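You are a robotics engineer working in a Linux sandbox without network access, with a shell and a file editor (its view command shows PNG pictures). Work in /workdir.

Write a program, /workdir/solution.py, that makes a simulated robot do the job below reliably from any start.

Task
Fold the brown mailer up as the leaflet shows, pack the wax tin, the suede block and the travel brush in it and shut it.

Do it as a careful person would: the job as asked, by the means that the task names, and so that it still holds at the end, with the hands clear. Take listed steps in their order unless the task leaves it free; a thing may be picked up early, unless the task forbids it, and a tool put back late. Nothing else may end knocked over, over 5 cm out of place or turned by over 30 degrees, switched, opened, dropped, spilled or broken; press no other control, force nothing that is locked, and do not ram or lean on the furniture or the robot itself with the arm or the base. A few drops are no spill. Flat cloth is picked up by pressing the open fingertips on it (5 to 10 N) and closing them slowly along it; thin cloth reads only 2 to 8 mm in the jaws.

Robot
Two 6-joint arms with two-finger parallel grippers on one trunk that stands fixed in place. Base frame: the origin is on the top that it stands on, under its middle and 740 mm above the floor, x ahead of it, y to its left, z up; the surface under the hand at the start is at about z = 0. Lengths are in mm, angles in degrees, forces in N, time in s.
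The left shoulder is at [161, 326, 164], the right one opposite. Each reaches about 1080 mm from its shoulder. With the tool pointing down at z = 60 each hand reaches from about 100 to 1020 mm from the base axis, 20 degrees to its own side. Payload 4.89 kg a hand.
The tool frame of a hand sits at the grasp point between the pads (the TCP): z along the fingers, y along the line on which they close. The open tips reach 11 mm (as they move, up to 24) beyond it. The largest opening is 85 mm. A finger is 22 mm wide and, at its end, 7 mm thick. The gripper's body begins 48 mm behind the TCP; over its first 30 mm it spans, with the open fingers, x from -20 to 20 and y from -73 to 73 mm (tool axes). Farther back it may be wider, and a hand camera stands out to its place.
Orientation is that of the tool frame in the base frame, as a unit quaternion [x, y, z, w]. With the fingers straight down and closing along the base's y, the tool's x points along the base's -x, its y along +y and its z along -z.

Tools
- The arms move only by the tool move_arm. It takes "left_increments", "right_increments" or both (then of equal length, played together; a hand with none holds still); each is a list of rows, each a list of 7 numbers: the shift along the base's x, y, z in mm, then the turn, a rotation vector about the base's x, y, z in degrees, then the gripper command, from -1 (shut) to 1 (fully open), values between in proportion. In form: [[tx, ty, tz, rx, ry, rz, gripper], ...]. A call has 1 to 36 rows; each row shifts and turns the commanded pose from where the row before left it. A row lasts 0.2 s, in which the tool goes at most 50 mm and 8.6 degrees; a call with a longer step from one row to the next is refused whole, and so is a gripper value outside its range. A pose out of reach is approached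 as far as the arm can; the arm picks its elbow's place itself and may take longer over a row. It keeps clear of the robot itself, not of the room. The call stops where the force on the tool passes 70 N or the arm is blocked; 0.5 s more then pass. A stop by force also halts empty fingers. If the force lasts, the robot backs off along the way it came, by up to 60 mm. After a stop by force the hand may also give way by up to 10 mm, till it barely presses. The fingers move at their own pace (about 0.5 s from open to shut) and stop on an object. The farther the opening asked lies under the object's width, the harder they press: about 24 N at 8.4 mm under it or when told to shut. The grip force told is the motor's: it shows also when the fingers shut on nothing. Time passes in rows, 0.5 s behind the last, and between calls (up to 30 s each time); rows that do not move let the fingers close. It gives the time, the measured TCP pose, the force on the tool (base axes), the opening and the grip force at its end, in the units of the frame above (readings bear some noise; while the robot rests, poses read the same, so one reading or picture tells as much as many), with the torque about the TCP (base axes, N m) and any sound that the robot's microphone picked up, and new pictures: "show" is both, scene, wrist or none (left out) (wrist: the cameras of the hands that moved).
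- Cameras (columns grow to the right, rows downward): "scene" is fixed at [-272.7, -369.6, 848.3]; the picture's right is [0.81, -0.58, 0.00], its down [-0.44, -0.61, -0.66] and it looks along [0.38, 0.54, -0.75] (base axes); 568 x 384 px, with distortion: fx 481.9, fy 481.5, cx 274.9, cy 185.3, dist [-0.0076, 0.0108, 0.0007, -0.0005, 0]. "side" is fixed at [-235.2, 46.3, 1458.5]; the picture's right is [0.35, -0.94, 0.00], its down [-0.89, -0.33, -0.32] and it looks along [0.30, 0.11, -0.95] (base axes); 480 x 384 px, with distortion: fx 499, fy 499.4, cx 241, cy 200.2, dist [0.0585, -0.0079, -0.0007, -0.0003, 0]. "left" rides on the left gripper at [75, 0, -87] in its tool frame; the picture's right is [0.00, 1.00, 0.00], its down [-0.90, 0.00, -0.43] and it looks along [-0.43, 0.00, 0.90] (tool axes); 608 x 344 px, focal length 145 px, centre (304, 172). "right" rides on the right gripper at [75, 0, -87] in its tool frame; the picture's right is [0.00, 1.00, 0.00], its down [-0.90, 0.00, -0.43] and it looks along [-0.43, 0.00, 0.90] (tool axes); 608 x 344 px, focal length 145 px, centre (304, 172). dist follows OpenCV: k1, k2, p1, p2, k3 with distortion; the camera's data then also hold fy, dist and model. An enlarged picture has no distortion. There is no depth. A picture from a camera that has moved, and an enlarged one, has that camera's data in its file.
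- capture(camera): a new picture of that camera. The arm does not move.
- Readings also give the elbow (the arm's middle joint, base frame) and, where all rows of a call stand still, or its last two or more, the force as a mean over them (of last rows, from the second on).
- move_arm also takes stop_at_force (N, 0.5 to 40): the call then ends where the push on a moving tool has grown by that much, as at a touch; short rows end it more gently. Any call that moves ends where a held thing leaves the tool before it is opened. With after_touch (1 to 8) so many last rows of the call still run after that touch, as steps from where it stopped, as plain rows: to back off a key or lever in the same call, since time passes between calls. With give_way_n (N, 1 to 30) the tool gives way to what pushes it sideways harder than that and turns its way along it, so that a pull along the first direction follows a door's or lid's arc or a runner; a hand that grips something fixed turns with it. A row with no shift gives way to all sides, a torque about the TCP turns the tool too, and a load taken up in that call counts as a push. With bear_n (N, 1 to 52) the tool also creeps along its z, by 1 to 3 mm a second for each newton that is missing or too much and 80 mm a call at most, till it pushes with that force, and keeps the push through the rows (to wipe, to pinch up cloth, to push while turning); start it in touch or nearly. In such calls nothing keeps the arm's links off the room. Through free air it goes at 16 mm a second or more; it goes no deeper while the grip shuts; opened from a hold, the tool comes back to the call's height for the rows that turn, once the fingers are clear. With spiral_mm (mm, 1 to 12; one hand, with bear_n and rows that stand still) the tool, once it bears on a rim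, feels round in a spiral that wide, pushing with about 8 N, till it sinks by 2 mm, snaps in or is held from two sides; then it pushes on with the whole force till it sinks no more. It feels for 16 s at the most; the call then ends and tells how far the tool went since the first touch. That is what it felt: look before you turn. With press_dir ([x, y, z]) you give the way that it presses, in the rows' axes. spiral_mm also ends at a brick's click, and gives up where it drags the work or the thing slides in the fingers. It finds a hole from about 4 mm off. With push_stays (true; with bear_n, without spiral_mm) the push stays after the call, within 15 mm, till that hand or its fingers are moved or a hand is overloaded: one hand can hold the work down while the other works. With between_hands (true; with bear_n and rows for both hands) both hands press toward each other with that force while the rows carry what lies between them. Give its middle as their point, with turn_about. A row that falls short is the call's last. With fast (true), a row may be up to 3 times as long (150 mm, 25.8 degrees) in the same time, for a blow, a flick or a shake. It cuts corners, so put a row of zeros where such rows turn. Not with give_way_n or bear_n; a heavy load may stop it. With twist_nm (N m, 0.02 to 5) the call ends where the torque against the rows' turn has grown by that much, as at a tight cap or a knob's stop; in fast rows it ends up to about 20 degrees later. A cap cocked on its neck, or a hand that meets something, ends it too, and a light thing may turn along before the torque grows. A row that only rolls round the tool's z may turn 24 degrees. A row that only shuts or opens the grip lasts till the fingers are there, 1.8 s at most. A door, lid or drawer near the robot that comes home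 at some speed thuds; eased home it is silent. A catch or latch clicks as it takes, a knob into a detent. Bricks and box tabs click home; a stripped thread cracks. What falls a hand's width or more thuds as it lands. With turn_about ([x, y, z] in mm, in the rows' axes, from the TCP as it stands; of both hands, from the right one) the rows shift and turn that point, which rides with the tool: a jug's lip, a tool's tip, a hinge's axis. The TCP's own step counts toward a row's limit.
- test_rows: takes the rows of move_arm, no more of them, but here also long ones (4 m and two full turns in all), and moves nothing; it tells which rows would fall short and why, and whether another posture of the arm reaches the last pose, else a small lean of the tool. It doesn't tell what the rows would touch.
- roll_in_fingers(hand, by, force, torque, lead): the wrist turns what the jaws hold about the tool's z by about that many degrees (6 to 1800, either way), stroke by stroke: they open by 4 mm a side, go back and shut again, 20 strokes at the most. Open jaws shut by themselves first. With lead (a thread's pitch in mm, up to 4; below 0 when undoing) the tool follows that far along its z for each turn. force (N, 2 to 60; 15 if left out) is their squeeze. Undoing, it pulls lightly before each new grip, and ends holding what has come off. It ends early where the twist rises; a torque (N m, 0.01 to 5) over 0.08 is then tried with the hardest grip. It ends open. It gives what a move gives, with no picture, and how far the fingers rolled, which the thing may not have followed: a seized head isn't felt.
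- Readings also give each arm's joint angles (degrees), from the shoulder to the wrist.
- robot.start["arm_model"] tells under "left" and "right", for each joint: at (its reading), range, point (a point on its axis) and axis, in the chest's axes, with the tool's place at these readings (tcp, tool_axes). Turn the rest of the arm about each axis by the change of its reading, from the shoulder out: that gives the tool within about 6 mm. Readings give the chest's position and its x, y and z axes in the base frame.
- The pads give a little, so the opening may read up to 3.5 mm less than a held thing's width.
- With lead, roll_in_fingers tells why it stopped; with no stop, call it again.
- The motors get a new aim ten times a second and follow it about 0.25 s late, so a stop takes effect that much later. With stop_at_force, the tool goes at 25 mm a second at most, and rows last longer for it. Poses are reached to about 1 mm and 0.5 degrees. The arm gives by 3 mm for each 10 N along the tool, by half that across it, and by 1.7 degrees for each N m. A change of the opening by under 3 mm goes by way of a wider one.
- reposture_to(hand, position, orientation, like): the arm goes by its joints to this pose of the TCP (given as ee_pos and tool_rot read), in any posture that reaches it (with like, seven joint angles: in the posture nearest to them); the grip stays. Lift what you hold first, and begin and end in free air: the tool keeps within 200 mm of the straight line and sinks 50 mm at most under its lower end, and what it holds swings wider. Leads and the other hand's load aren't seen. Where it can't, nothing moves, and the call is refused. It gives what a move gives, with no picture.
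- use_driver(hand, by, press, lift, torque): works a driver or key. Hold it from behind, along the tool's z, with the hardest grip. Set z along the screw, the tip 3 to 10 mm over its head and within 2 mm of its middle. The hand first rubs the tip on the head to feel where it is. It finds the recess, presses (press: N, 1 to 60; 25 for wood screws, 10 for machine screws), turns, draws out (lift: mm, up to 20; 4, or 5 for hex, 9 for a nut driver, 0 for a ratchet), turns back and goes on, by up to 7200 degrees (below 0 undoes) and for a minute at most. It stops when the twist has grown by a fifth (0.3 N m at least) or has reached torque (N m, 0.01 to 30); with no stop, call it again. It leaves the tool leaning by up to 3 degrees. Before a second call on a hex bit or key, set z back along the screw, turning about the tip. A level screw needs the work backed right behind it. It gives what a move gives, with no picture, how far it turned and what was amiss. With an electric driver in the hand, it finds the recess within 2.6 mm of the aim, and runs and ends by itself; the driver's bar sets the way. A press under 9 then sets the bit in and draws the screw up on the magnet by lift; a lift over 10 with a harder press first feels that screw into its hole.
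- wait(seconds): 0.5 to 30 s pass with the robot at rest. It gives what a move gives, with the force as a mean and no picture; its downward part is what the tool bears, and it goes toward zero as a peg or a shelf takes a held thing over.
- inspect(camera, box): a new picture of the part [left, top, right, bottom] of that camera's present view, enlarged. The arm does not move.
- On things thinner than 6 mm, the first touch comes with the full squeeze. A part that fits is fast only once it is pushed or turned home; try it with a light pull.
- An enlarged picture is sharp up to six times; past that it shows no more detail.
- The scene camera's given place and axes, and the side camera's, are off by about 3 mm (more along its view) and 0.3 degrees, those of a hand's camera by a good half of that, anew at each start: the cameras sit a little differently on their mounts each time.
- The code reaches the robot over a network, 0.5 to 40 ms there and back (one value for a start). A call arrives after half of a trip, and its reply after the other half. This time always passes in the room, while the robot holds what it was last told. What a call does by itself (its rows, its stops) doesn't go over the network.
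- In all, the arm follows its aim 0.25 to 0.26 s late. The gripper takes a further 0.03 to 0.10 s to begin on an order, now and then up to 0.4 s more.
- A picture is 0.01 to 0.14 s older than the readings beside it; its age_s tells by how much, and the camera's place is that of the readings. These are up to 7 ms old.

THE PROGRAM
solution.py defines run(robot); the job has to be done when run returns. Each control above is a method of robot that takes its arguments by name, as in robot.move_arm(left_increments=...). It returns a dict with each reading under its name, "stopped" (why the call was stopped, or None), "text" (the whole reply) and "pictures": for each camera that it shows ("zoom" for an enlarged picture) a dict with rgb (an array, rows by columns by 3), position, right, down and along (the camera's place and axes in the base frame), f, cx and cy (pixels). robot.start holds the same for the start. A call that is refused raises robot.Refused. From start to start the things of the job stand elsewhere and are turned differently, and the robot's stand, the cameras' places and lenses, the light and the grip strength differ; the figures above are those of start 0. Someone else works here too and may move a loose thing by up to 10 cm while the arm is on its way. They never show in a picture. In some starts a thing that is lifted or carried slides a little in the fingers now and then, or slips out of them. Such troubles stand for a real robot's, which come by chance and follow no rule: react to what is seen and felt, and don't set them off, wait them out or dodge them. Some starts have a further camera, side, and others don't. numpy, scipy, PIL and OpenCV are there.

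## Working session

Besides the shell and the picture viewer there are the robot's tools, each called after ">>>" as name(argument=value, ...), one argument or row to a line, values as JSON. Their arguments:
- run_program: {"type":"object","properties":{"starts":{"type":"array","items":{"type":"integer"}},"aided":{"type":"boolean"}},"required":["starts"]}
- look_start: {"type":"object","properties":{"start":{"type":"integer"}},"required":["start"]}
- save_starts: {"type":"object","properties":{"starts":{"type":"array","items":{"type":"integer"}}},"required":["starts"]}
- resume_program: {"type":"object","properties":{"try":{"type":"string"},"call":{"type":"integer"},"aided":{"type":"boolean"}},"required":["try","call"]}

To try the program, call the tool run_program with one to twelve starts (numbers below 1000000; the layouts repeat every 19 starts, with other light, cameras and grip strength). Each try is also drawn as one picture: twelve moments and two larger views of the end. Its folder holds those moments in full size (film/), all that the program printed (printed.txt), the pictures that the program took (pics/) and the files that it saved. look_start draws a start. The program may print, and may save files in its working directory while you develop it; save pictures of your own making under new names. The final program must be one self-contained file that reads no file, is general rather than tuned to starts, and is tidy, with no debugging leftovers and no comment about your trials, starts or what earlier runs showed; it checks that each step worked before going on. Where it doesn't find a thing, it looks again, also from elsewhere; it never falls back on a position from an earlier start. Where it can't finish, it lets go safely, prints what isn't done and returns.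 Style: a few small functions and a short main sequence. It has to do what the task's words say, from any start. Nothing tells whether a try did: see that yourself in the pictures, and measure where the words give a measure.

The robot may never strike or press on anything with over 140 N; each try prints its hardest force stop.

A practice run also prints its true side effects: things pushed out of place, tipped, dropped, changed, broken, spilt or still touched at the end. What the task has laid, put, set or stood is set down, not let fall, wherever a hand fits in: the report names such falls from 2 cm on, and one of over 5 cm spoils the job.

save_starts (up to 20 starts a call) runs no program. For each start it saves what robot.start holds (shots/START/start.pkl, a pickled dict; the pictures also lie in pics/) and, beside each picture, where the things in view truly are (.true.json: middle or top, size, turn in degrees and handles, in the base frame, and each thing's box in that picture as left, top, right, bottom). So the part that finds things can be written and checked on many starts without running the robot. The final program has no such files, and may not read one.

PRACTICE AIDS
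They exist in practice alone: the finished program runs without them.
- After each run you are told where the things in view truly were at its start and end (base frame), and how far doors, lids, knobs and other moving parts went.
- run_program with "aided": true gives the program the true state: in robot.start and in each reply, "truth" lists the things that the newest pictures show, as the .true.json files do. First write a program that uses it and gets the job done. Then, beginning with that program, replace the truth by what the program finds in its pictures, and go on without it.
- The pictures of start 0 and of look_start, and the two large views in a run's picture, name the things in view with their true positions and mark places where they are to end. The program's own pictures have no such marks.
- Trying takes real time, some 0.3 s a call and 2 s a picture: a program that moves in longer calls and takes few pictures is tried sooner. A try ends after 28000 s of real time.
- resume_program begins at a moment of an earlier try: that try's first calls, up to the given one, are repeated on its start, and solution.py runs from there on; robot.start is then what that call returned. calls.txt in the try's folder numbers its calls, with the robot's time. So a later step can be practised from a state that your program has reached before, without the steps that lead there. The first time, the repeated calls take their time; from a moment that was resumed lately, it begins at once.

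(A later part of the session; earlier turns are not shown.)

View /workdir/v/scene_all.png

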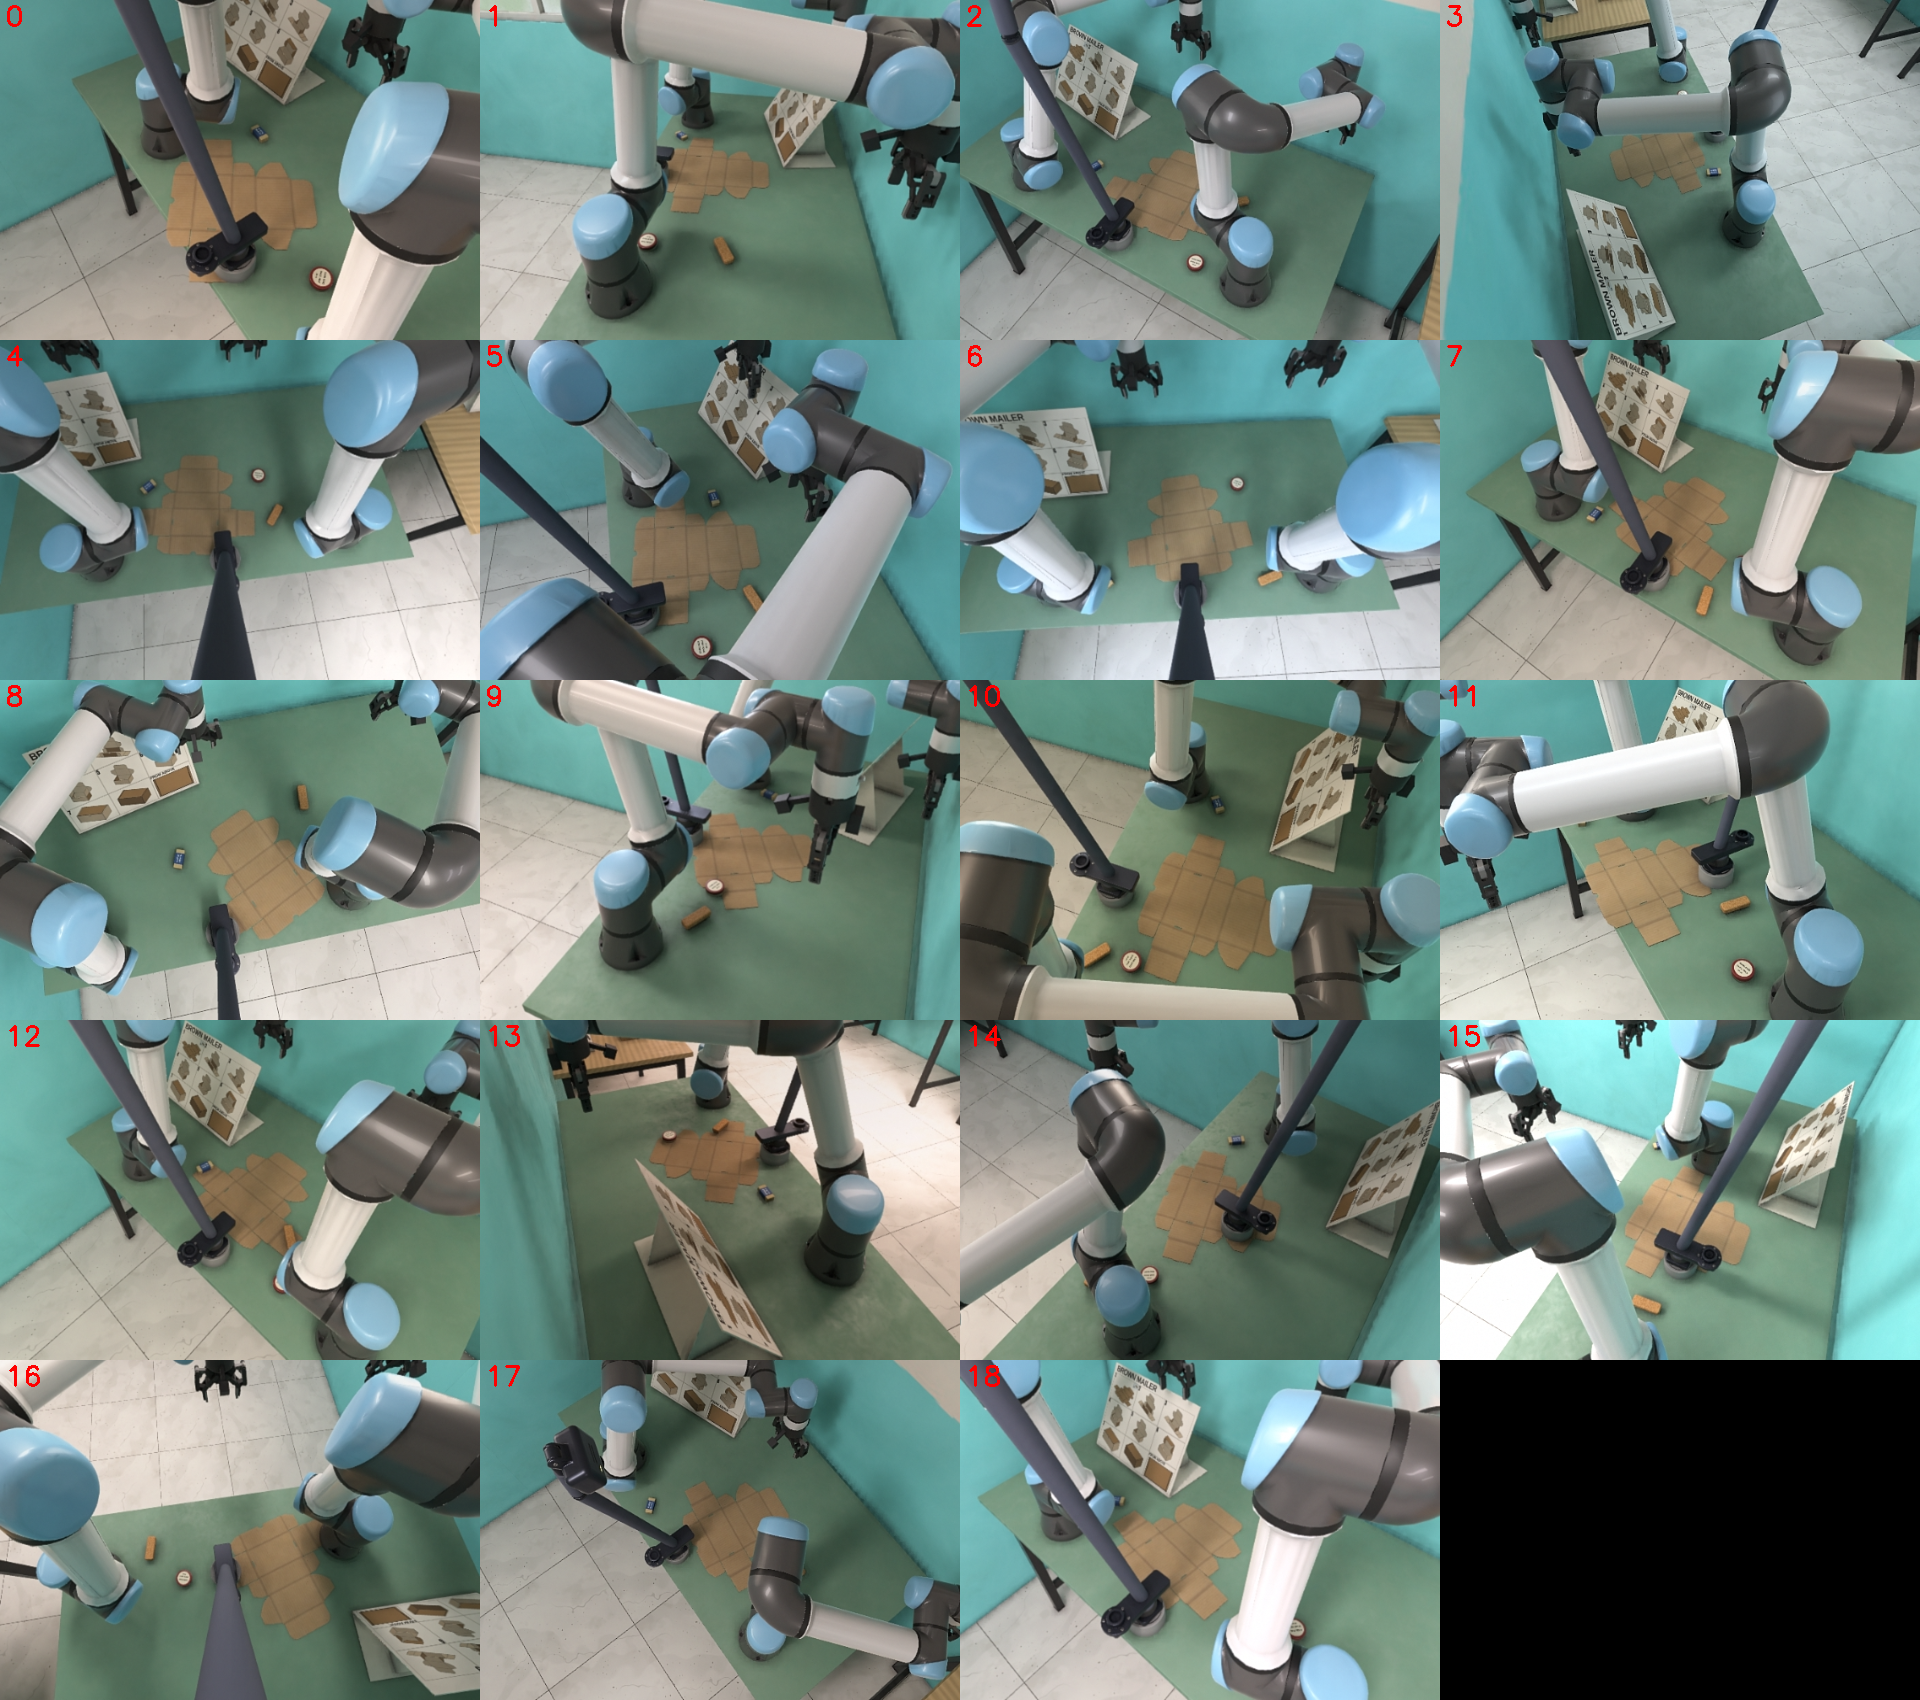

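View /workdir/v/side_all.png

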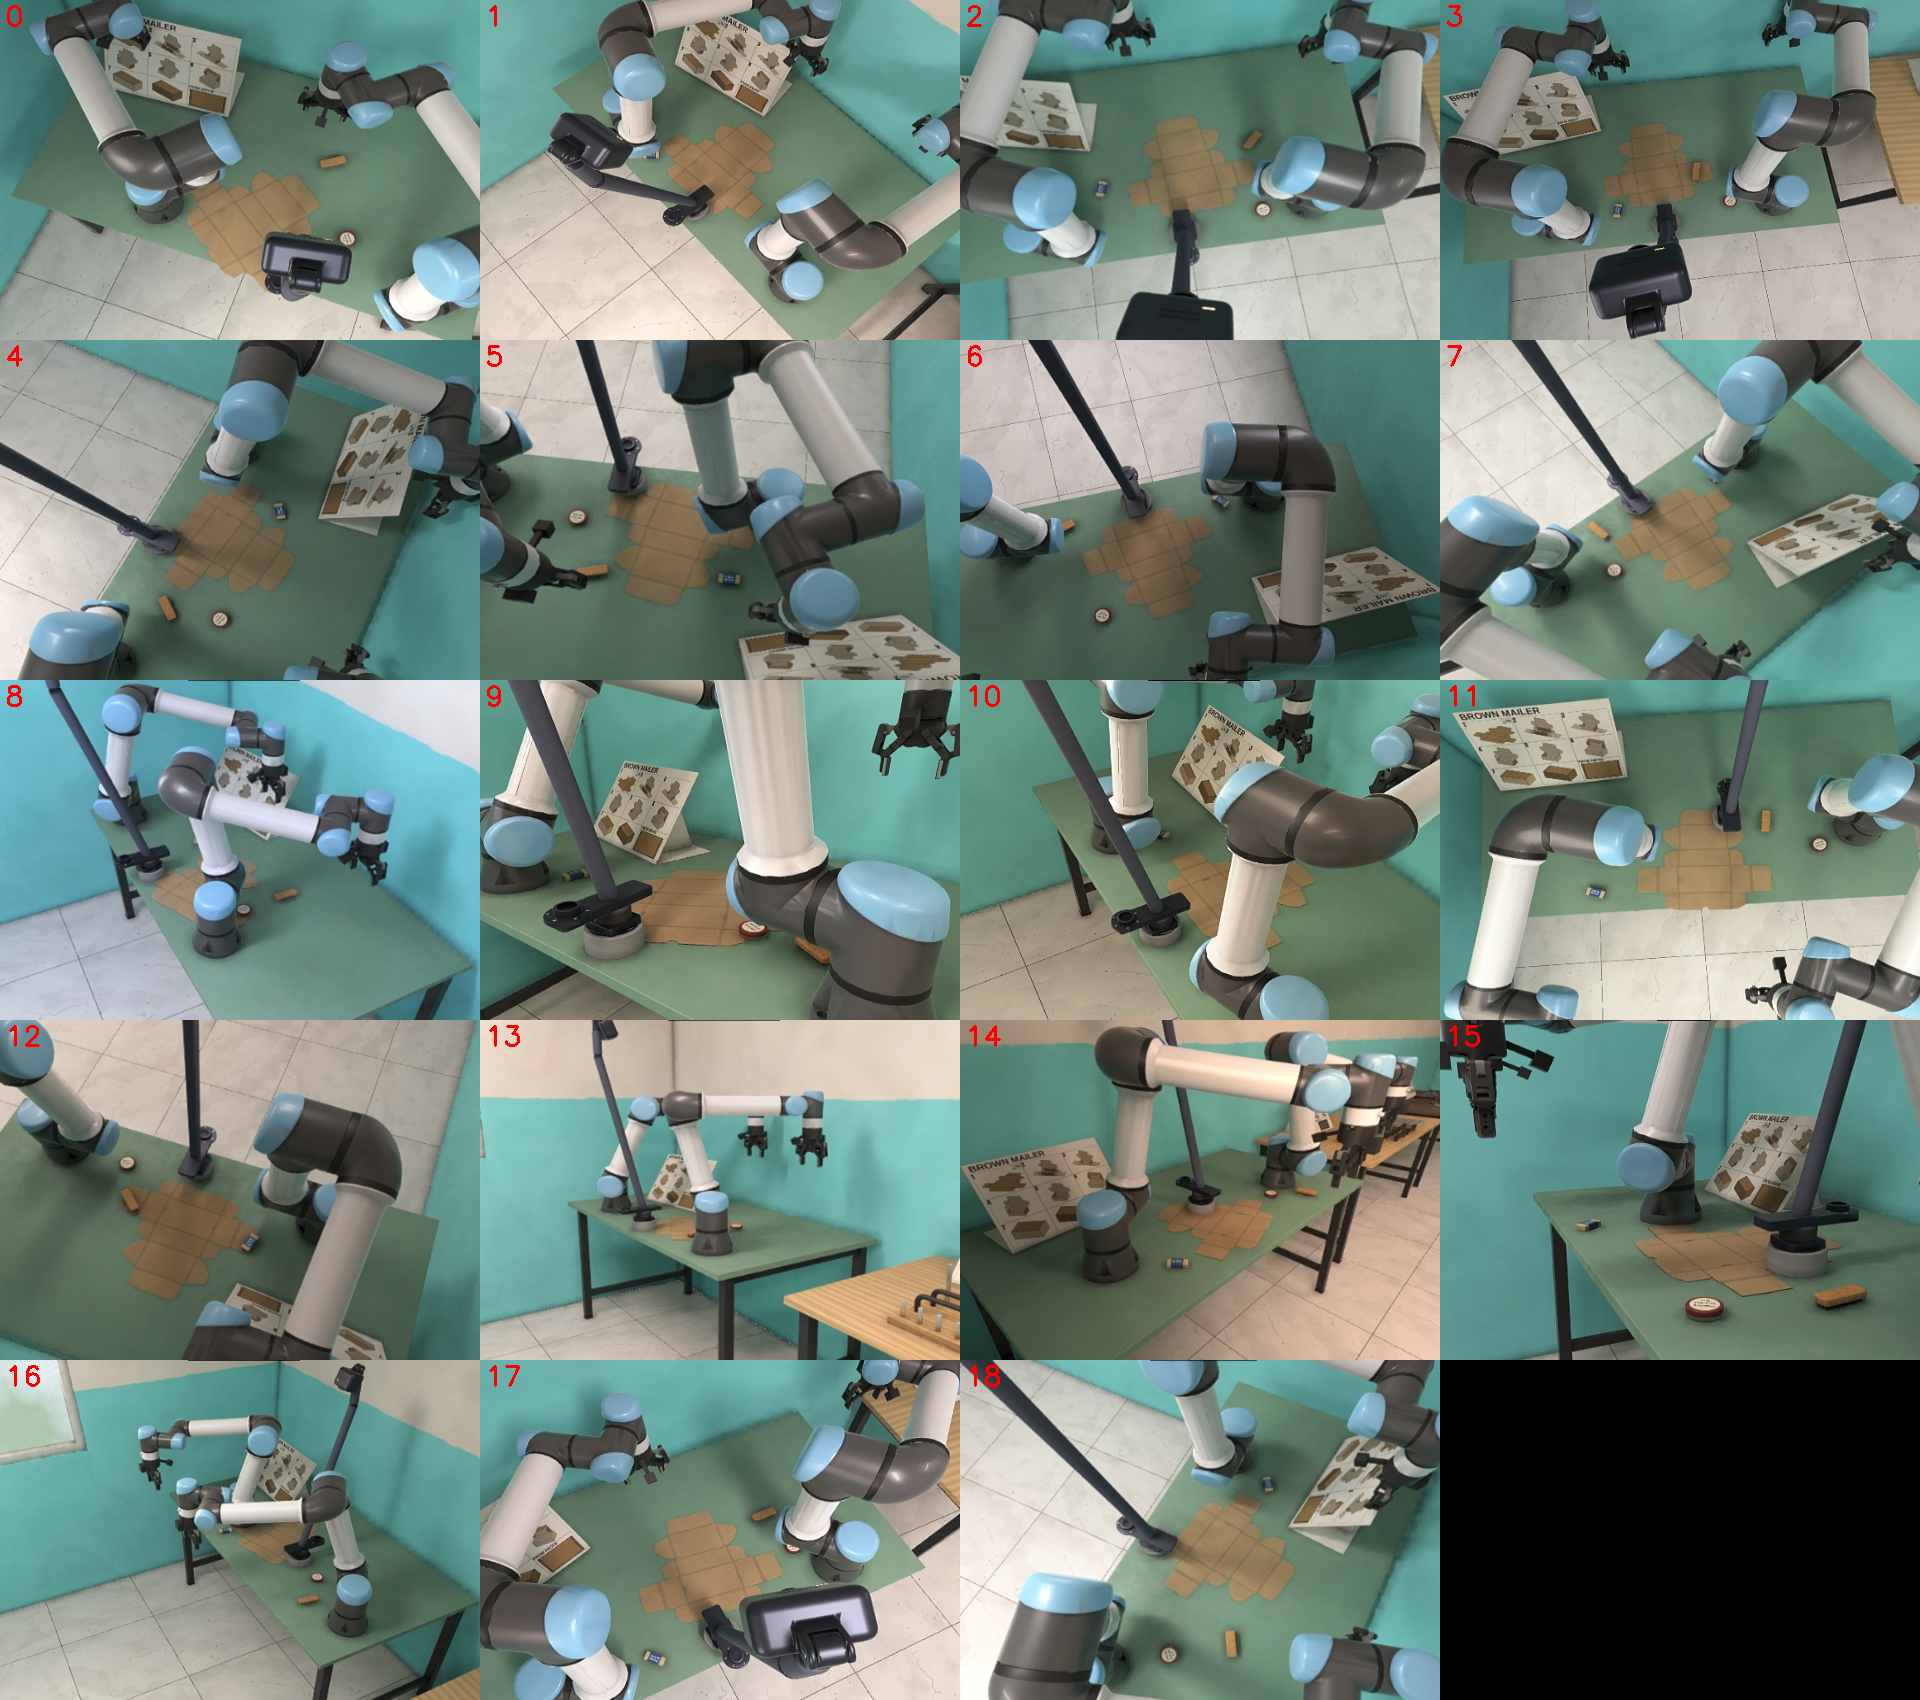

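```bash
cd /workdir; cat > solution.py <<'E'
import numpy as np
def run(robot):
    r=robot.inspect(camera='side',box=[0,0,190,140])
    r=robot.inspect(camera='side',box=[0,20,90,90])
    r=robot.inspect(camera='side',box=[50,20,140,90])
    r=robot.inspect(camera='side',box=[100,10,190,80])
    r=robot.inspect(camera='side',box=[20,60,110,130])
    r=robot.inspect(camera='side',box=[100,55,190,125])
    r=robot.inspect(camera='side',box=[180,135,350,275])
    print(r['text'])
    print({k:(v if k!='rgb' else v.shape) for k,v in r['pictures']['zoom'].items()})
    print([a for a in dir(robot) if not a.startswith('_')])
E
```

```text
(no output)
```

>>> run_program(
  starts=[11],
  aided=true,
)

```text
start 11: the program ran to its end; ended at 0 s after 7 calls; force stops 0; side effects: none; picture: runs/002_start11/film.png
truly, at the start (base frame, mm): brown mailer middle [222.0, -91.0, 1.0], turned 87.0 degrees; wax tin middle [122.0, 287.0, 9.0], turned 106.0 degrees; brown mailer inside top [218.0, -90.0, 2.0], turned 87.0 degrees; suede block middle [248.0, -439.0, 8.0], turned 70.0 degrees; travel brush middle [22.0, 124.0, 11.0], turned 173.0 degrees; brown mailer right front ear middle [305.0, 10.0, 1.0], turned to -0.0 degrees (shut 90.0, open 0.0); brown mailer front wall middle [301.0, -94.0, 1.0], turned to -0.0 degrees (shut 90.0, open 0.0); brown mailer right wall top middle [230.0, 60.0, 1.0], turned to -0.0 degrees (shut 90.0, open 0.0); brown mailer right outer wall middle [228.0, 26.0, 1.0], turned to -0.0 degrees (shut 90.0, open 0.0); brown mailer right inner wall middle [231.0, 92.0, 1.0], turned to -0.0 degrees (shut 90.0, open 0.0); brown mailer left front ear middle [295.0, -199.0, 1.0], turned to -0.0 degrees (shut 90.0,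 open 0.0)
truly, at the end (base frame, mm): brown mailer middle [222.0, -91.0, 1.0], turned 87.0 degrees; wax tin middle [122.0, 287.0, 9.0], turned 106.0 degrees; brown mailer inside top [218.0, -90.0, 2.0], turned 87.0 degrees; suede block middle [248.0, -439.0, 8.0], turned 70.0 degrees; travel brush middle [22.0, 124.0, 11.0], turned 173.0 degrees; brown mailer right front ear middle [305.0, 10.0, 1.0], turned to -0.0 degrees (shut 90.0, open 0.0); brown mailer front wall middle [301.0, -94.0, 1.0], turned to -0.0 degrees (shut 90.0, open 0.0); brown mailer right wall top middle [230.0, 60.0, 1.0], turned to -0.0 degrees (shut 90.0, open 0.0); brown mailer right outer wall middle [228.0, 26.0, 1.0], turned to -0.0 degrees (shut 90.0, open 0.0); brown mailer right inner wall middle [231.0, 92.0, 1.0], turned to -0.0 degrees (shut 90.0, open 0.0); brown mailer left front ear middle [295.0, -199.0, 1.0], turned to -0.0 degrees (shut 90.0, open 0.0)
truly, parts that move: brown mailer right front ear turns from 90 (shut) to 0 (open) degrees: -0 at the start, -0 to -0 on the way, -0 at the end; brown mailer front wall turns from 90 (shut) to 0 (open) degrees: -0 at the start, -0 to -0 on the way, -0 at the end; brown mailer right wall top turns from 90 (shut) to 0 (open) degrees: -0 at the start, -0 to -0 on the way, -0 at the end; brown mailer right outer wall turns from 90 (shut) to 0 (open) degrees: -0 at the start, -0 to -0 on the way, -0 at the end; brown mailer right inner wall turns from 90 (shut) to 0 (open) degrees: -0 at the start, -0 to -0 on the way, -0 at the end; brown mailer left front ear turns from 90 (shut) to 0 (open) degrees: -0 at the start, -0 to -0 on the way, -0 at the end
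2.75 times; it has an f, cx and cy of its own
{'position': array([ 348.7, -174.9, 1261.6]), 'right': array([0.0673, 0.9977, 0.    ]), 'down': array([ 0.9838, -0.0664, -0.1663]), 'along': array([-0.1659,  0.0112, -0.9861]), 'f': 1078.2, 'cx': 174.5, 'cy': 178.7, 'age_s': 0.022, 'rgb': (384, 480, 3)}
['Refused', 'start']
```

```bash
cd /workdir; ls -R runs/002_start11; cat runs/002_start11/calls.txt; cd runs/002_start11/pics; python3 -c "
import cv2,glob,numpy as np
fs=sorted(glob.glob('*zoom*.png')); print(fs)
ims=[cv2.imread(f) for f in fs]; print([i.shape for i in ims])
ims=[cv2.resize(i,(720,560),interpolation=cv2.INTER_CUBIC) for i in ims]
cv2.imwrite('/workdir/v/a.png',np.vstack([np.hstack(ims[0:2]),np.hstack(ims[2:4]),np.hstack(ims[4:6])]))
cv2.imwrite('/workdir/v/b.png',ims[6])
"
```

```text
runs/002_start11:
calls.txt
film
film.png
pics
printed.txt
solution.py

runs/002_start11/film:
00_0s.png
01_0s.png
02_0s.png
03_0s.png
04_0s.png
05_0s.png
06_0s.png
07_0s.png
08_0s.png
09_0s.png
10_0s.png
11_0s.png

runs/002_start11/pics:
000_left.json
000_left.png
000_right.json
000_right.png
000_scene.json
000_scene.png
000_side.json
000_side.png
001_zoom.json
001_zoom.png
002_zoom.json
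002_zoom.png
003_zoom.json
003_zoom.png
004_zoom.json
004_zoom.png
005_zoom.json
005_zoom.png
006_zoom.json
006_zoom.png
007_zoom.json
007_zoom.png
1 0.1 s inspect
2 0.1 s inspect
3 0.1 s inspect
4 0.2 s inspect
5 0.2 s inspect
6 0.3 s inspect
7 0.3 s inspect
['001_zoom.png', '002_zoom.png', '003_zoom.png', '004_zoom.png', '005_zoom.png', '006_zoom.png', '007_zoom.png']
[(384, 480, 3), (384, 480, 3), (384, 480, 3), (384, 480, 3), (384, 480, 3), (384, 480, 3), (384, 480, 3)]
```

View /workdir/v/a.png

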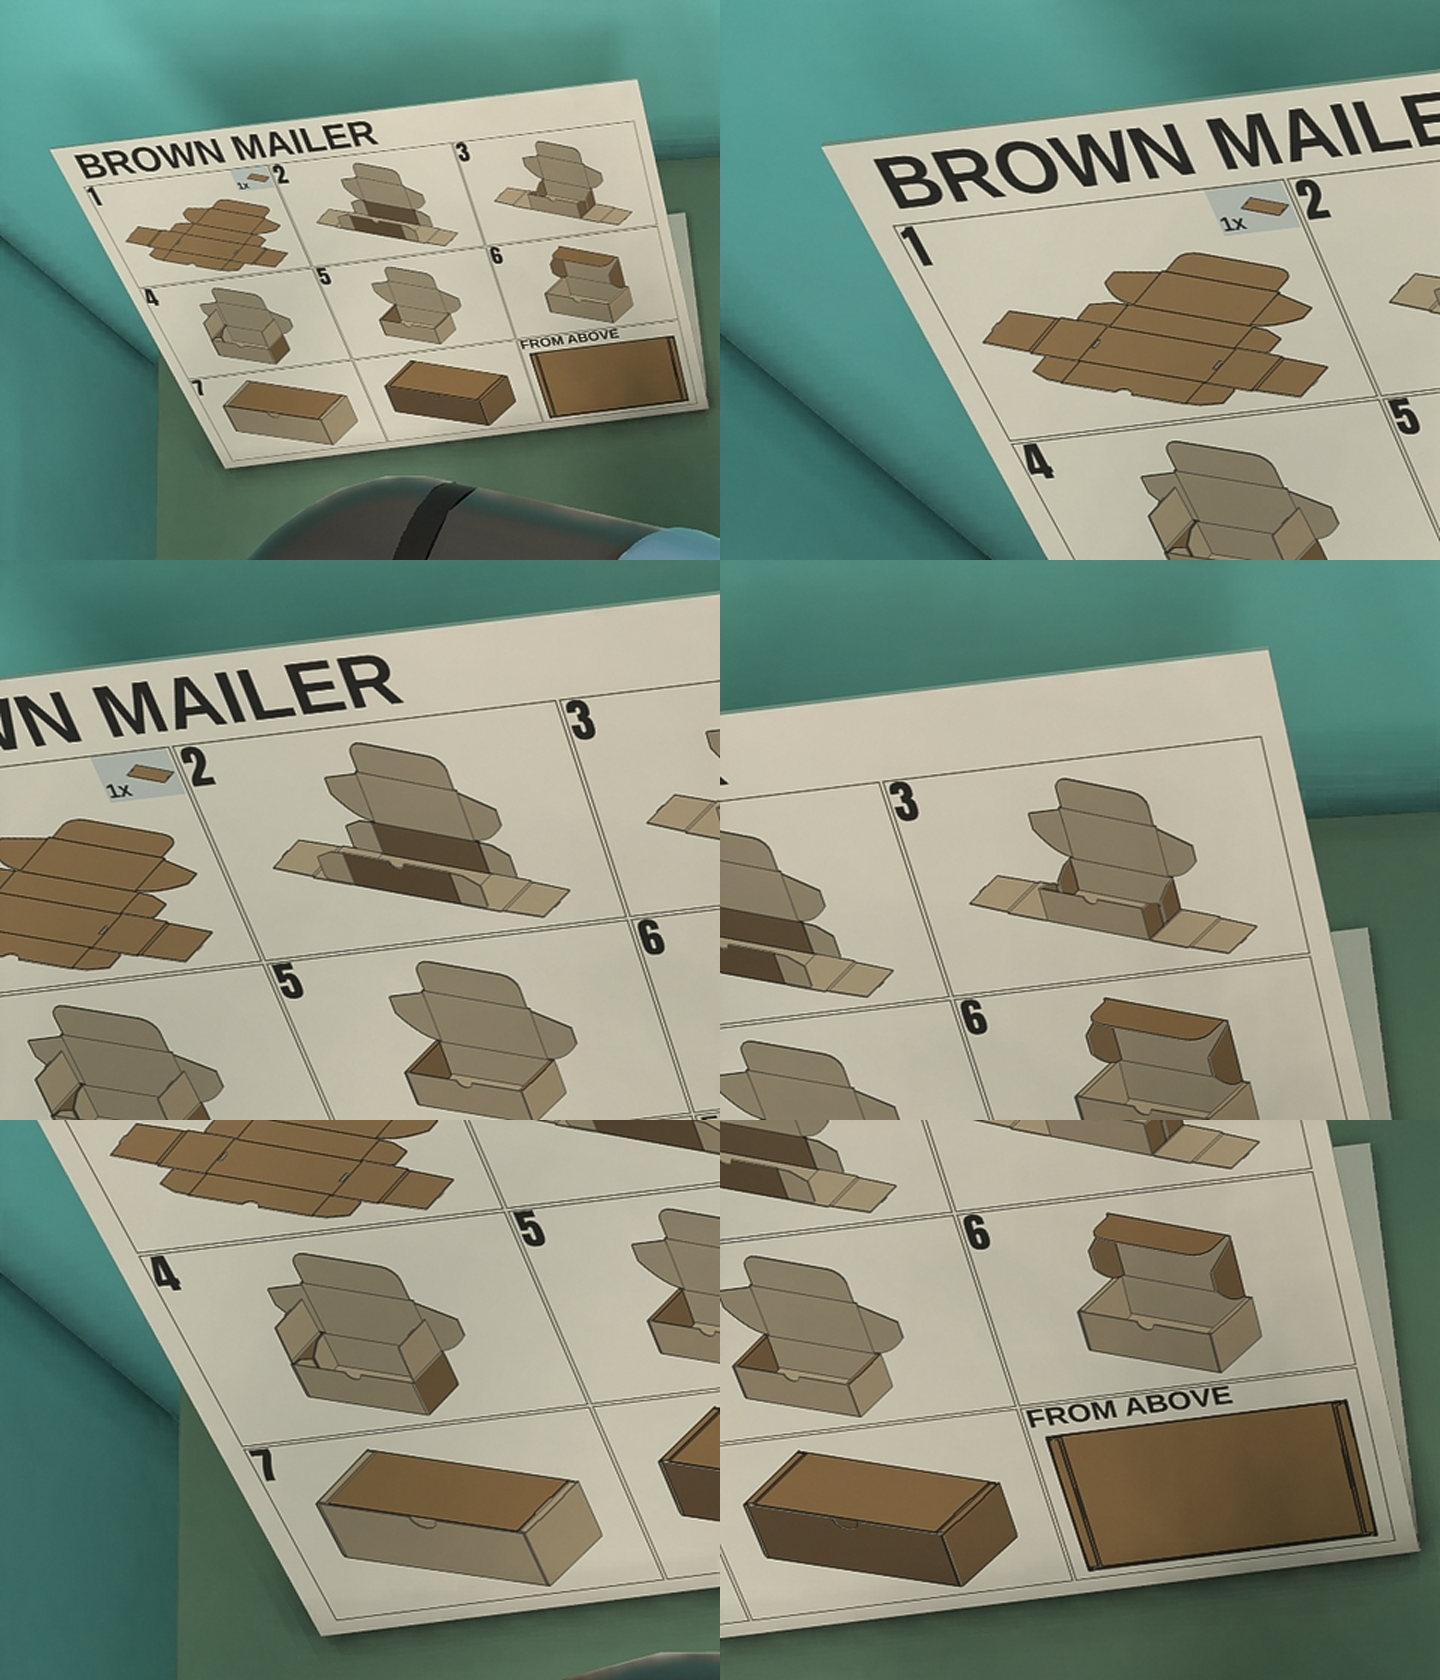

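View /workdir/v/b.png

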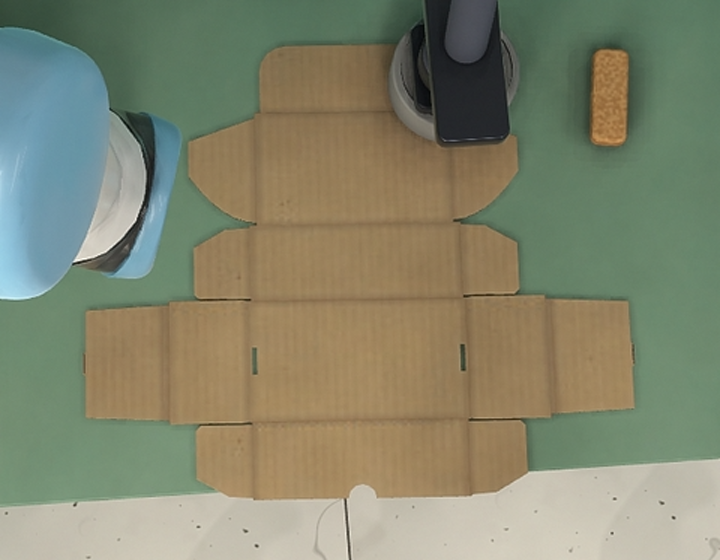

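```bash
cd /workdir; cat > geo.py <<'E'
import json,glob,numpy as np,collections
acc=collections.defaultdict(lambda:collections.defaultdict(list))
for i in range(19):
    th={}
    for f in glob.glob(f'shots/{i}/pics/*.true.json'):
        for t in json.load(open(f))['things']: th[t['name']]=t
    m=th['brown mailer'];c=np.array(m['centre']);a=np.radians(m['yaw'])
    R=np.array([[np.cos(a),-np.sin(a),0],[np.sin(a),np.cos(a),0],[0,0,1]])
    for n,t in th.items():
        if not n.startswith('brown'):continue
        for k in ['centre','top','pivot']:
            if k in t: acc[n][k].append(R.T@(np.array(t[k])-c*[1,1,0]))
        if 'handles' in t: acc[n]['h'].append(R.T@(np.array(t['handles'][0])-c*[1,1,0]))
        if 'axis' in t: acc[n]['axis'].append(R.T@np.array(t['axis']))
    print(i,'mast in blank frame',(R.T@(-c)).round(0), 'items',[(R.T@(np.array(th[n]['centre'])-c)).round(0)[:2].tolist() for n in ['wax tin','suede block','travel brush']], (R.T@(np.array(th['mailer leaflet']['centre'])-c)).round(0) if 'mailer leaflet' in th else '')
for n,d in sorted(acc.items()):
    print(n,{k:np.mean(v,0).round(1).tolist() for k,v in d.items()},len(list(d.values())[0]))
E
python3 geo.py; python3 -c "import mujoco;print(mujoco.__version__)"; python3 -m pip list 2>/dev/null | head -40
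```

```text
0 mast in blank frame [165.  56.  -1.] items [[206.0, 250.0], [-233.0, 126.0], [-33.0, 380.0]] [-586.  149.  132.]
1 mast in blank frame [  54. -136.   -1.] items [[345.0, -75.0], [-213.0, -93.0], [351.0, 133.0]] [-265.  380.  132.]
2 mast in blank frame [ -64. -173.   -1.] items [[201.0, -156.0], [-298.0, 47.0], [236.0, 110.0]] 
3 mast in blank frame [  -0. -203.   -1.] items [[254.0, -152.0], [-176.0, -110.0], [153.0, 3.0]] [-404.  340.  132.]
4 mast in blank frame [ 113. -128.   -1.] items [[231.0, 177.0], [-183.0, 128.0], [286.0, 27.0]] [-455.  284.  132.]
5 mast in blank frame [184. -80.  -1.] items [[280.0, 76.0], [-181.0, 145.0], [172.0, 224.0]] [-480.  298.  132.]
6 mast in blank frame [ -25. -161.   -1.] items [[213.0, 189.0], [-288.0, -67.0], [236.0, -155.0]] [-477.  350.  132.]
7 mast in blank frame [  71. -136.   -1.] items [[259.0, 54.0], [-217.0, -97.0], [235.0, -105.0]] [-380.  299.  132.]
8 mast in blank frame [-208.  -11.   -1.] items [[182.0, 21.0], [-193.0, 248.0], [246.0, 171.0]] [-185.  553.  132.]
9 mast in blank frame [ -95. -123.   -1.] items [[141.0, -62.0], [-305.0, 183.0], [245.0, -120.0]] [-217.  510.  132.]
10 mast in blank frame [  42. -200.   -1.] items [[204.0, -80.0], [-332.0, -19.0], [222.0, -172.0]] [-430.  275.  132.]
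11 mast in blank frame [ 79. 226.  -1.] items [[372.0, 120.0], [-346.0, -44.0], [204.0, 211.0]] 
12 mast in blank frame [  50. -182.   -1.] items [[261.0, -113.0], [-201.0, 8.0], [189.0, 10.0]] [-423.  246.  132.]
13 mast in blank frame [  26. -162.   -1.] items [[67.0, 220.0], [-163.0, -138.0], [155.0, 42.0]] 
14 mast in blank frame [ 56. 144.  -1.] items [[283.0, -58.0], [-286.0, 61.0], [355.0, -183.0]] 
15 mast in blank frame [134. 104.  -1.] items [[247.0, -119.0], [-262.0, -167.0], [286.0, 73.0]] 
16 mast in blank frame [180. -14.  -1.] items [[313.0, -60.0], [-221.0, -79.0], [381.0, -199.0]] 
17 mast in blank frame [ -27. -175.   -1.] items [[277.0, 39.0], [-223.0, -184.0], [234.0, 181.0]] 
18 mast in blank frame [ 109. -149.   -1.] items [[383.0, 105.0], [-285.0, 17.0], [254.0, 231.0]] [-398.  243.  132.]
brown mailer {'centre': [0.0, 0.0, 1.0]} 19
brown mailer back wall {'centre': [0.3, 79.7, 1.0], 'pivot': [0.2, 48.6, 1.0], 'axis': [1.0, -0.0, 0.0]} 9
brown mailer front wall {'centre': [0.2, -79.0, 1.0], 'pivot': [0.2, -48.9, 1.0], 'axis': [-1.0, -0.0, 0.0]} 3
brown mailer inside {'top': [0.1, 3.9, 2.0]} 19
brown mailer left back ear {'centre': [-104.2, 78.2, 1.0], 'pivot': [-83.1, 80.3, 1.0], 'h': [-119.6, 74.4, 1.0], 'axis': [0.0, 1.0, 0.0]} 10
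brown mailer left front ear {'centre': [-104.2, -78.2, 1.0], 'pivot': [-83.1, -80.3, 1.0], 'h': [-119.9, -74.4, 1.0], 'axis': [-0.0, 1.0, 0.0]} 3
brown mailer left inner wall {'centre': [-182.7, 1.3, 1.0], 'pivot': [-152.3, 0.8, 1.0], 'h': [-205.9, 0.9, 1.0], 'axis': [0.0, 1.0, 0.0]} 4
brown mailer left lid wing {'centre': [-100.3, 158.6, 1.0], 'pivot': [-77.3, 157.4, 1.0], 'h': [-123.1, 167.6, 1.0], 'axis': [0.0, 1.0, 0.0]} 13
brown mailer left outer wall {'centre': [-117.1, 0.5, 1.0], 'pivot': [-85.8, 0.3, 1.0], 'axis': [0.0, 1.0, 0.0]} 3
brown mailer left wall top {'centre': [-150.2, 0.6, 1.0], 'pivot': [-147.7, 1.0, 1.0], 'axis': [0.0, 1.0, 0.0]} 4
brown mailer lid {'centre': [0.4, 158.1, 1.0], 'pivot': [0.2, 110.4, 1.0], 'axis': [1.0, -0.0, 0.0]} 15
brown mailer right back ear {'centre': [104.5, 77.6, 1.0], 'pivot': [83.5, 80.0, 1.0], 'h': [120.0, 73.8, 1.0], 'axis': [-0.0, -1.0, 0.0]} 8
brown mailer right front ear {'centre': [104.8, -78.0, 1.0], 'pivot': [84.0, -79.9, 1.0], 'h': [120.1, -73.8, 1.0], 'axis': [0.0, -1.0, 0.0]} 3
brown mailer right inner wall {'centre': [183.0, 0.3, 1.0], 'pivot': [152.3, -0.0, 1.0], 'h': [205.8, 0.4, 1.0], 'axis': [0.0, -1.0, 0.0]} 3
brown mailer right lid wing {'centre': [100.5, 158.3, 1.0], 'pivot': [77.6, 157.1, 1.0], 'h': [123.5, 167.3, 1.0], 'axis': [-0.0, -1.0, 0.0]} 14
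brown mailer right outer wall {'centre': [117.1, 0.0, 1.0], 'pivot': [85.8, 0.2, 1.0], 'axis': [0.0, -1.0, 0.0]} 3
brown mailer right wall top {'centre': [150.5, 0.6, 1.0], 'pivot': [147.8, 1.1, 1.0], 'axis': [0.0, -1.0, 0.0]} 2
brown mailer tuck flap {'centre': [0.3, 233.2, 1.0], 'pivot': [0.2, 205.3, 1.0], 'h': [0.4, 253.3, 1.0], 'axis': [1.0, -0.0, 0.0]} 15
3.10.0
```

View /workdir/runs/002_start11/film.png

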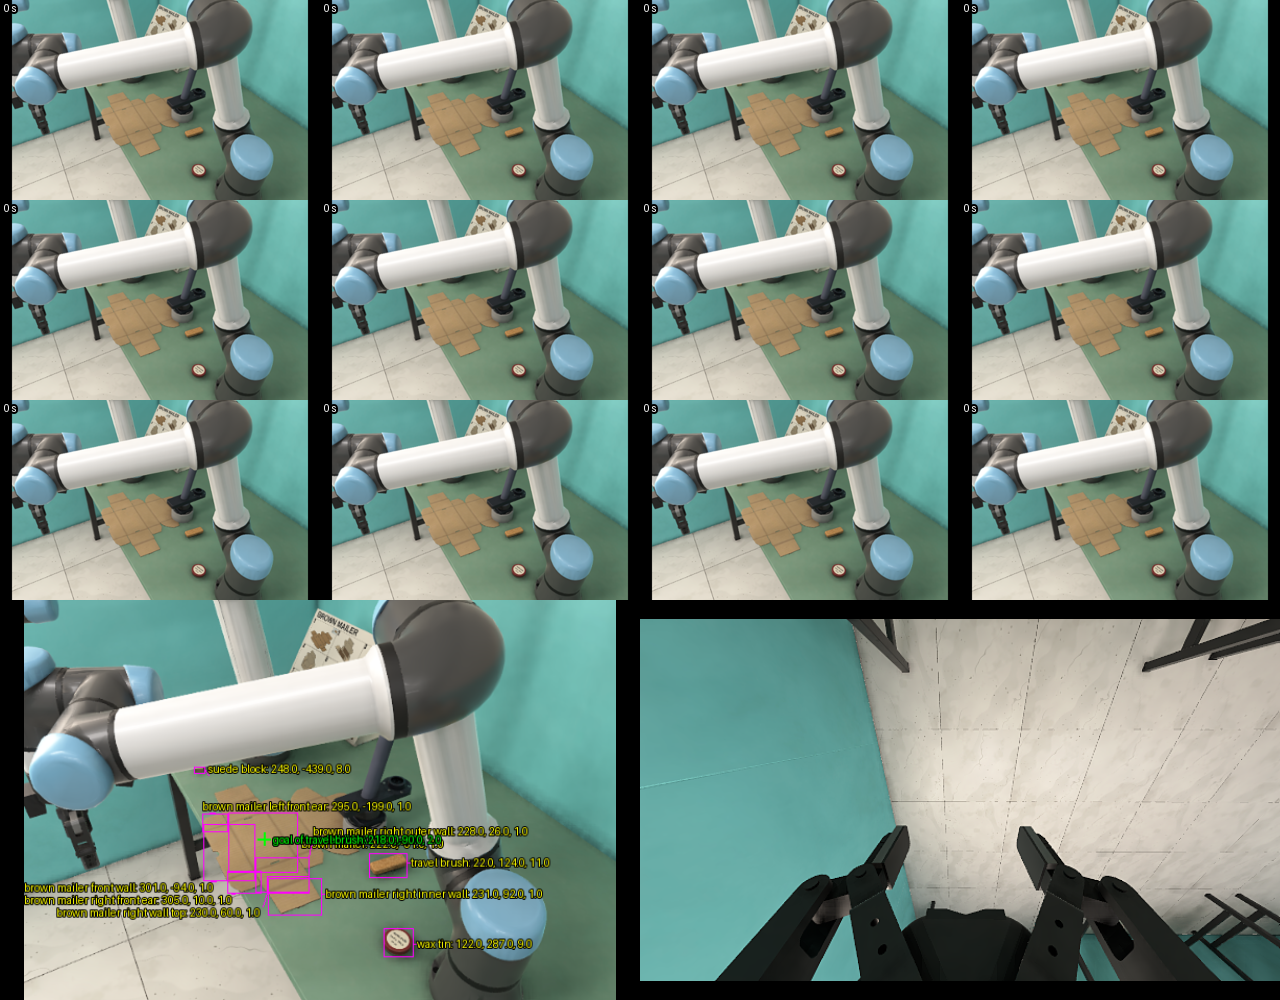

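```bash
cd /workdir; mkdir -p exp; cat > exp/lib.py <<'E'
import numpy as np, cv2, pickle
from scipy.spatial.transform import Rotation as Rot, Slerp
np.set_printoptions(precision=1,suppress=True,linewidth=200)
DOWN=np.diag([-1.,1,-1])
def rot(ax,deg):
    ax=np.array({'x':[1,0,0],'y':[0,1,0],'z':[0,0,1]}.get(ax) if isinstance(ax,str) else ax,float)
    return Rot.from_rotvec(ax/np.linalg.norm(ax)*np.radians(deg)).as_matrix()
def V(*a): return np.array(a,float)
class Bot:
    def __init__(s,robot):
        s.r=robot; s.last=robot.start
        s.grip={h:np.clip(robot.start[h+'_opening']/42.5-1,-1,1) for h in('left','right')}
        for h in s.grip:
            if s.grip[h]<-0.9: s.grip[h]=-1
        s.cmd={h:s.pose(h) for h in s.grip}
    def pose(s,h): return np.array(s.last[h+'_ee_pos'],float),Rot.from_quat(s.last[h+'_tool_rot']).as_matrix()
    def F(s,h): return np.array(s.last[h+'_ft_force'])
    def rep(s,tag=''):
        l=s.last
        out=f"{tag} t={l['time']:.1f}"
        for h in('left','right'):
            p,R=s.pose(h); e=p-s.cmd[h][0]; er=np.degrees(Rot.from_matrix(R@s.cmd[h][1].T).as_rotvec())
            out+=f" | {h[0]} {p} e{e} er{er} F{s.F(h)} o{l[h+'_opening']}"
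        if l['stopped']: out+=' STOP '+str(l['stopped'])
        print(out)
    def go(s,left=None,right=None,step=45,astep=8,hold=0,frommeas=False,**kw):
        """left/right: lists of (p,R,grip) waypoints (None keeps)"""
        W={h:w for h,w in(('left',left),('right',right)) if w is not None}
        W={h:([w] if isinstance(w,tuple) else w) for h,w in W.items()}
        n=max(len(w) for w in W.values())
        cur={h:(s.pose(h) if frommeas else s.cmd[h])+(s.grip[h],) for h in W}
        rows={h:[] for h in W}
        for i in range(n):
            nx={}
            for h,w in W.items():
                t=w[min(i,len(w)-1)]; t=tuple(t)+(None,)*(3-len(t))
                nx[h]=tuple(c if v is None else v for c,v in zip(cur[h],t))
            d={h:(np.array(nx[h][0],float)-cur[h][0],np.degrees(Rot.from_matrix(nx[h][1]@cur[h][1].T).as_rotvec())) for h in W}
            k=int(max(1,*[np.ceil(max(np.linalg.norm(a)/step,np.linalg.norm(b)/astep)-1e-6) for a,b in d.values()]))
            for h in W:
                for j in range(k):
                    rows[h].append([*(d[h][0]/k),*(d[h][1]/k),float(cur[h][2]+(nx[h][2]-cur[h][2])*(j+1)/k)])
            cur={h:(np.array(nx[h][0],float),nx[h][1],nx[h][2]) for h in W}
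        for h in W: rows[h]+=[[0]*6+[float(cur[h][2])]]*hold
        N=len(next(iter(rows.values())))
        for a in range(0,N,36):
            k2=dict(kw)
            if a+36<N: k2.pop('show',None)
            s.last=s.r.move_arm(**{h+'_increments':[[float(x) for x in r] for r in rows[h][a:a+36]] for h in W},**k2)
            if s.last['stopped']: break
        for h in W:
            s.grip[h]=cur[h][2]
            s.cmd[h]=s.pose(h) if (s.last['stopped'] or 'bear_n' in kw) else cur[h][:2]
        return s.last
    def truth(s,cams=('scene','side')):
        T={}
        for c in cams:
            r=s.r.capture(camera=c)
            for t in things(r): T[t['name']]=t
        return T
def things(r):
    t=r.get('truth')
    if t is None: return []
    if isinstance(t,dict): t=t.get('things',t)
    return t
def angles(T): return {n.replace('brown mailer ',''):t['now'] for n,t in T.items() if 'now' in t}
E
cat > b.sh <<'E'
#!/bin/bash
cd /workdir; cat exp/lib.py "$@" > solution.py; python3 -m py_compile solution.py
E
chmod +x b.sh
cat > exp/e1.py <<'E'
def run(robot):
    b=Bot(robot)
    print(type(robot.start['truth']), str(robot.start['truth'])[:600])
    b.go(right=(V(200,20,200),DOWN,-1),show='both'); b.rep('over'); print(b.last['text'])
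    b.go(right=(V(200,20,40),)); b.rep('low')
    b.go(right=(V(200,20,15),),stop_at_force=3,step=3); b.rep('touch'); print(b.last['text'])
    b.go(right=(None,),hold=3); b.rep('still')
    p=b.pose('right')[0]
    b.go(right=(p-[0,0,2],),hold=3); b.rep('2 lower')
    b.go(right=(None,),hold=3); b.rep('still')
    b.go(right=(p+[20,0,-2],),step=5,hold=3); b.rep('drag')
    b.go(right=(p+[120,0,-2],),step=10,hold=0,show='both'); b.rep('drag')
    print(b.truth()['brown mailer'])
    b.go(right=(None,),hold=3,bear_n=10,push_stays=True); b.rep('bear'); print(b.last['text'])
    b.go(left=(V(320,42+213+12,60),DOWN,-1)); b.rep('l')
    b.go(left=(V(320,42+213+14,15),),stop_at_force=3,step=3,show='both'); b.rep('ltouch')
    robot.capture(camera='side')
E
./b.sh exp/e1.py
```

```text
(no output)
```

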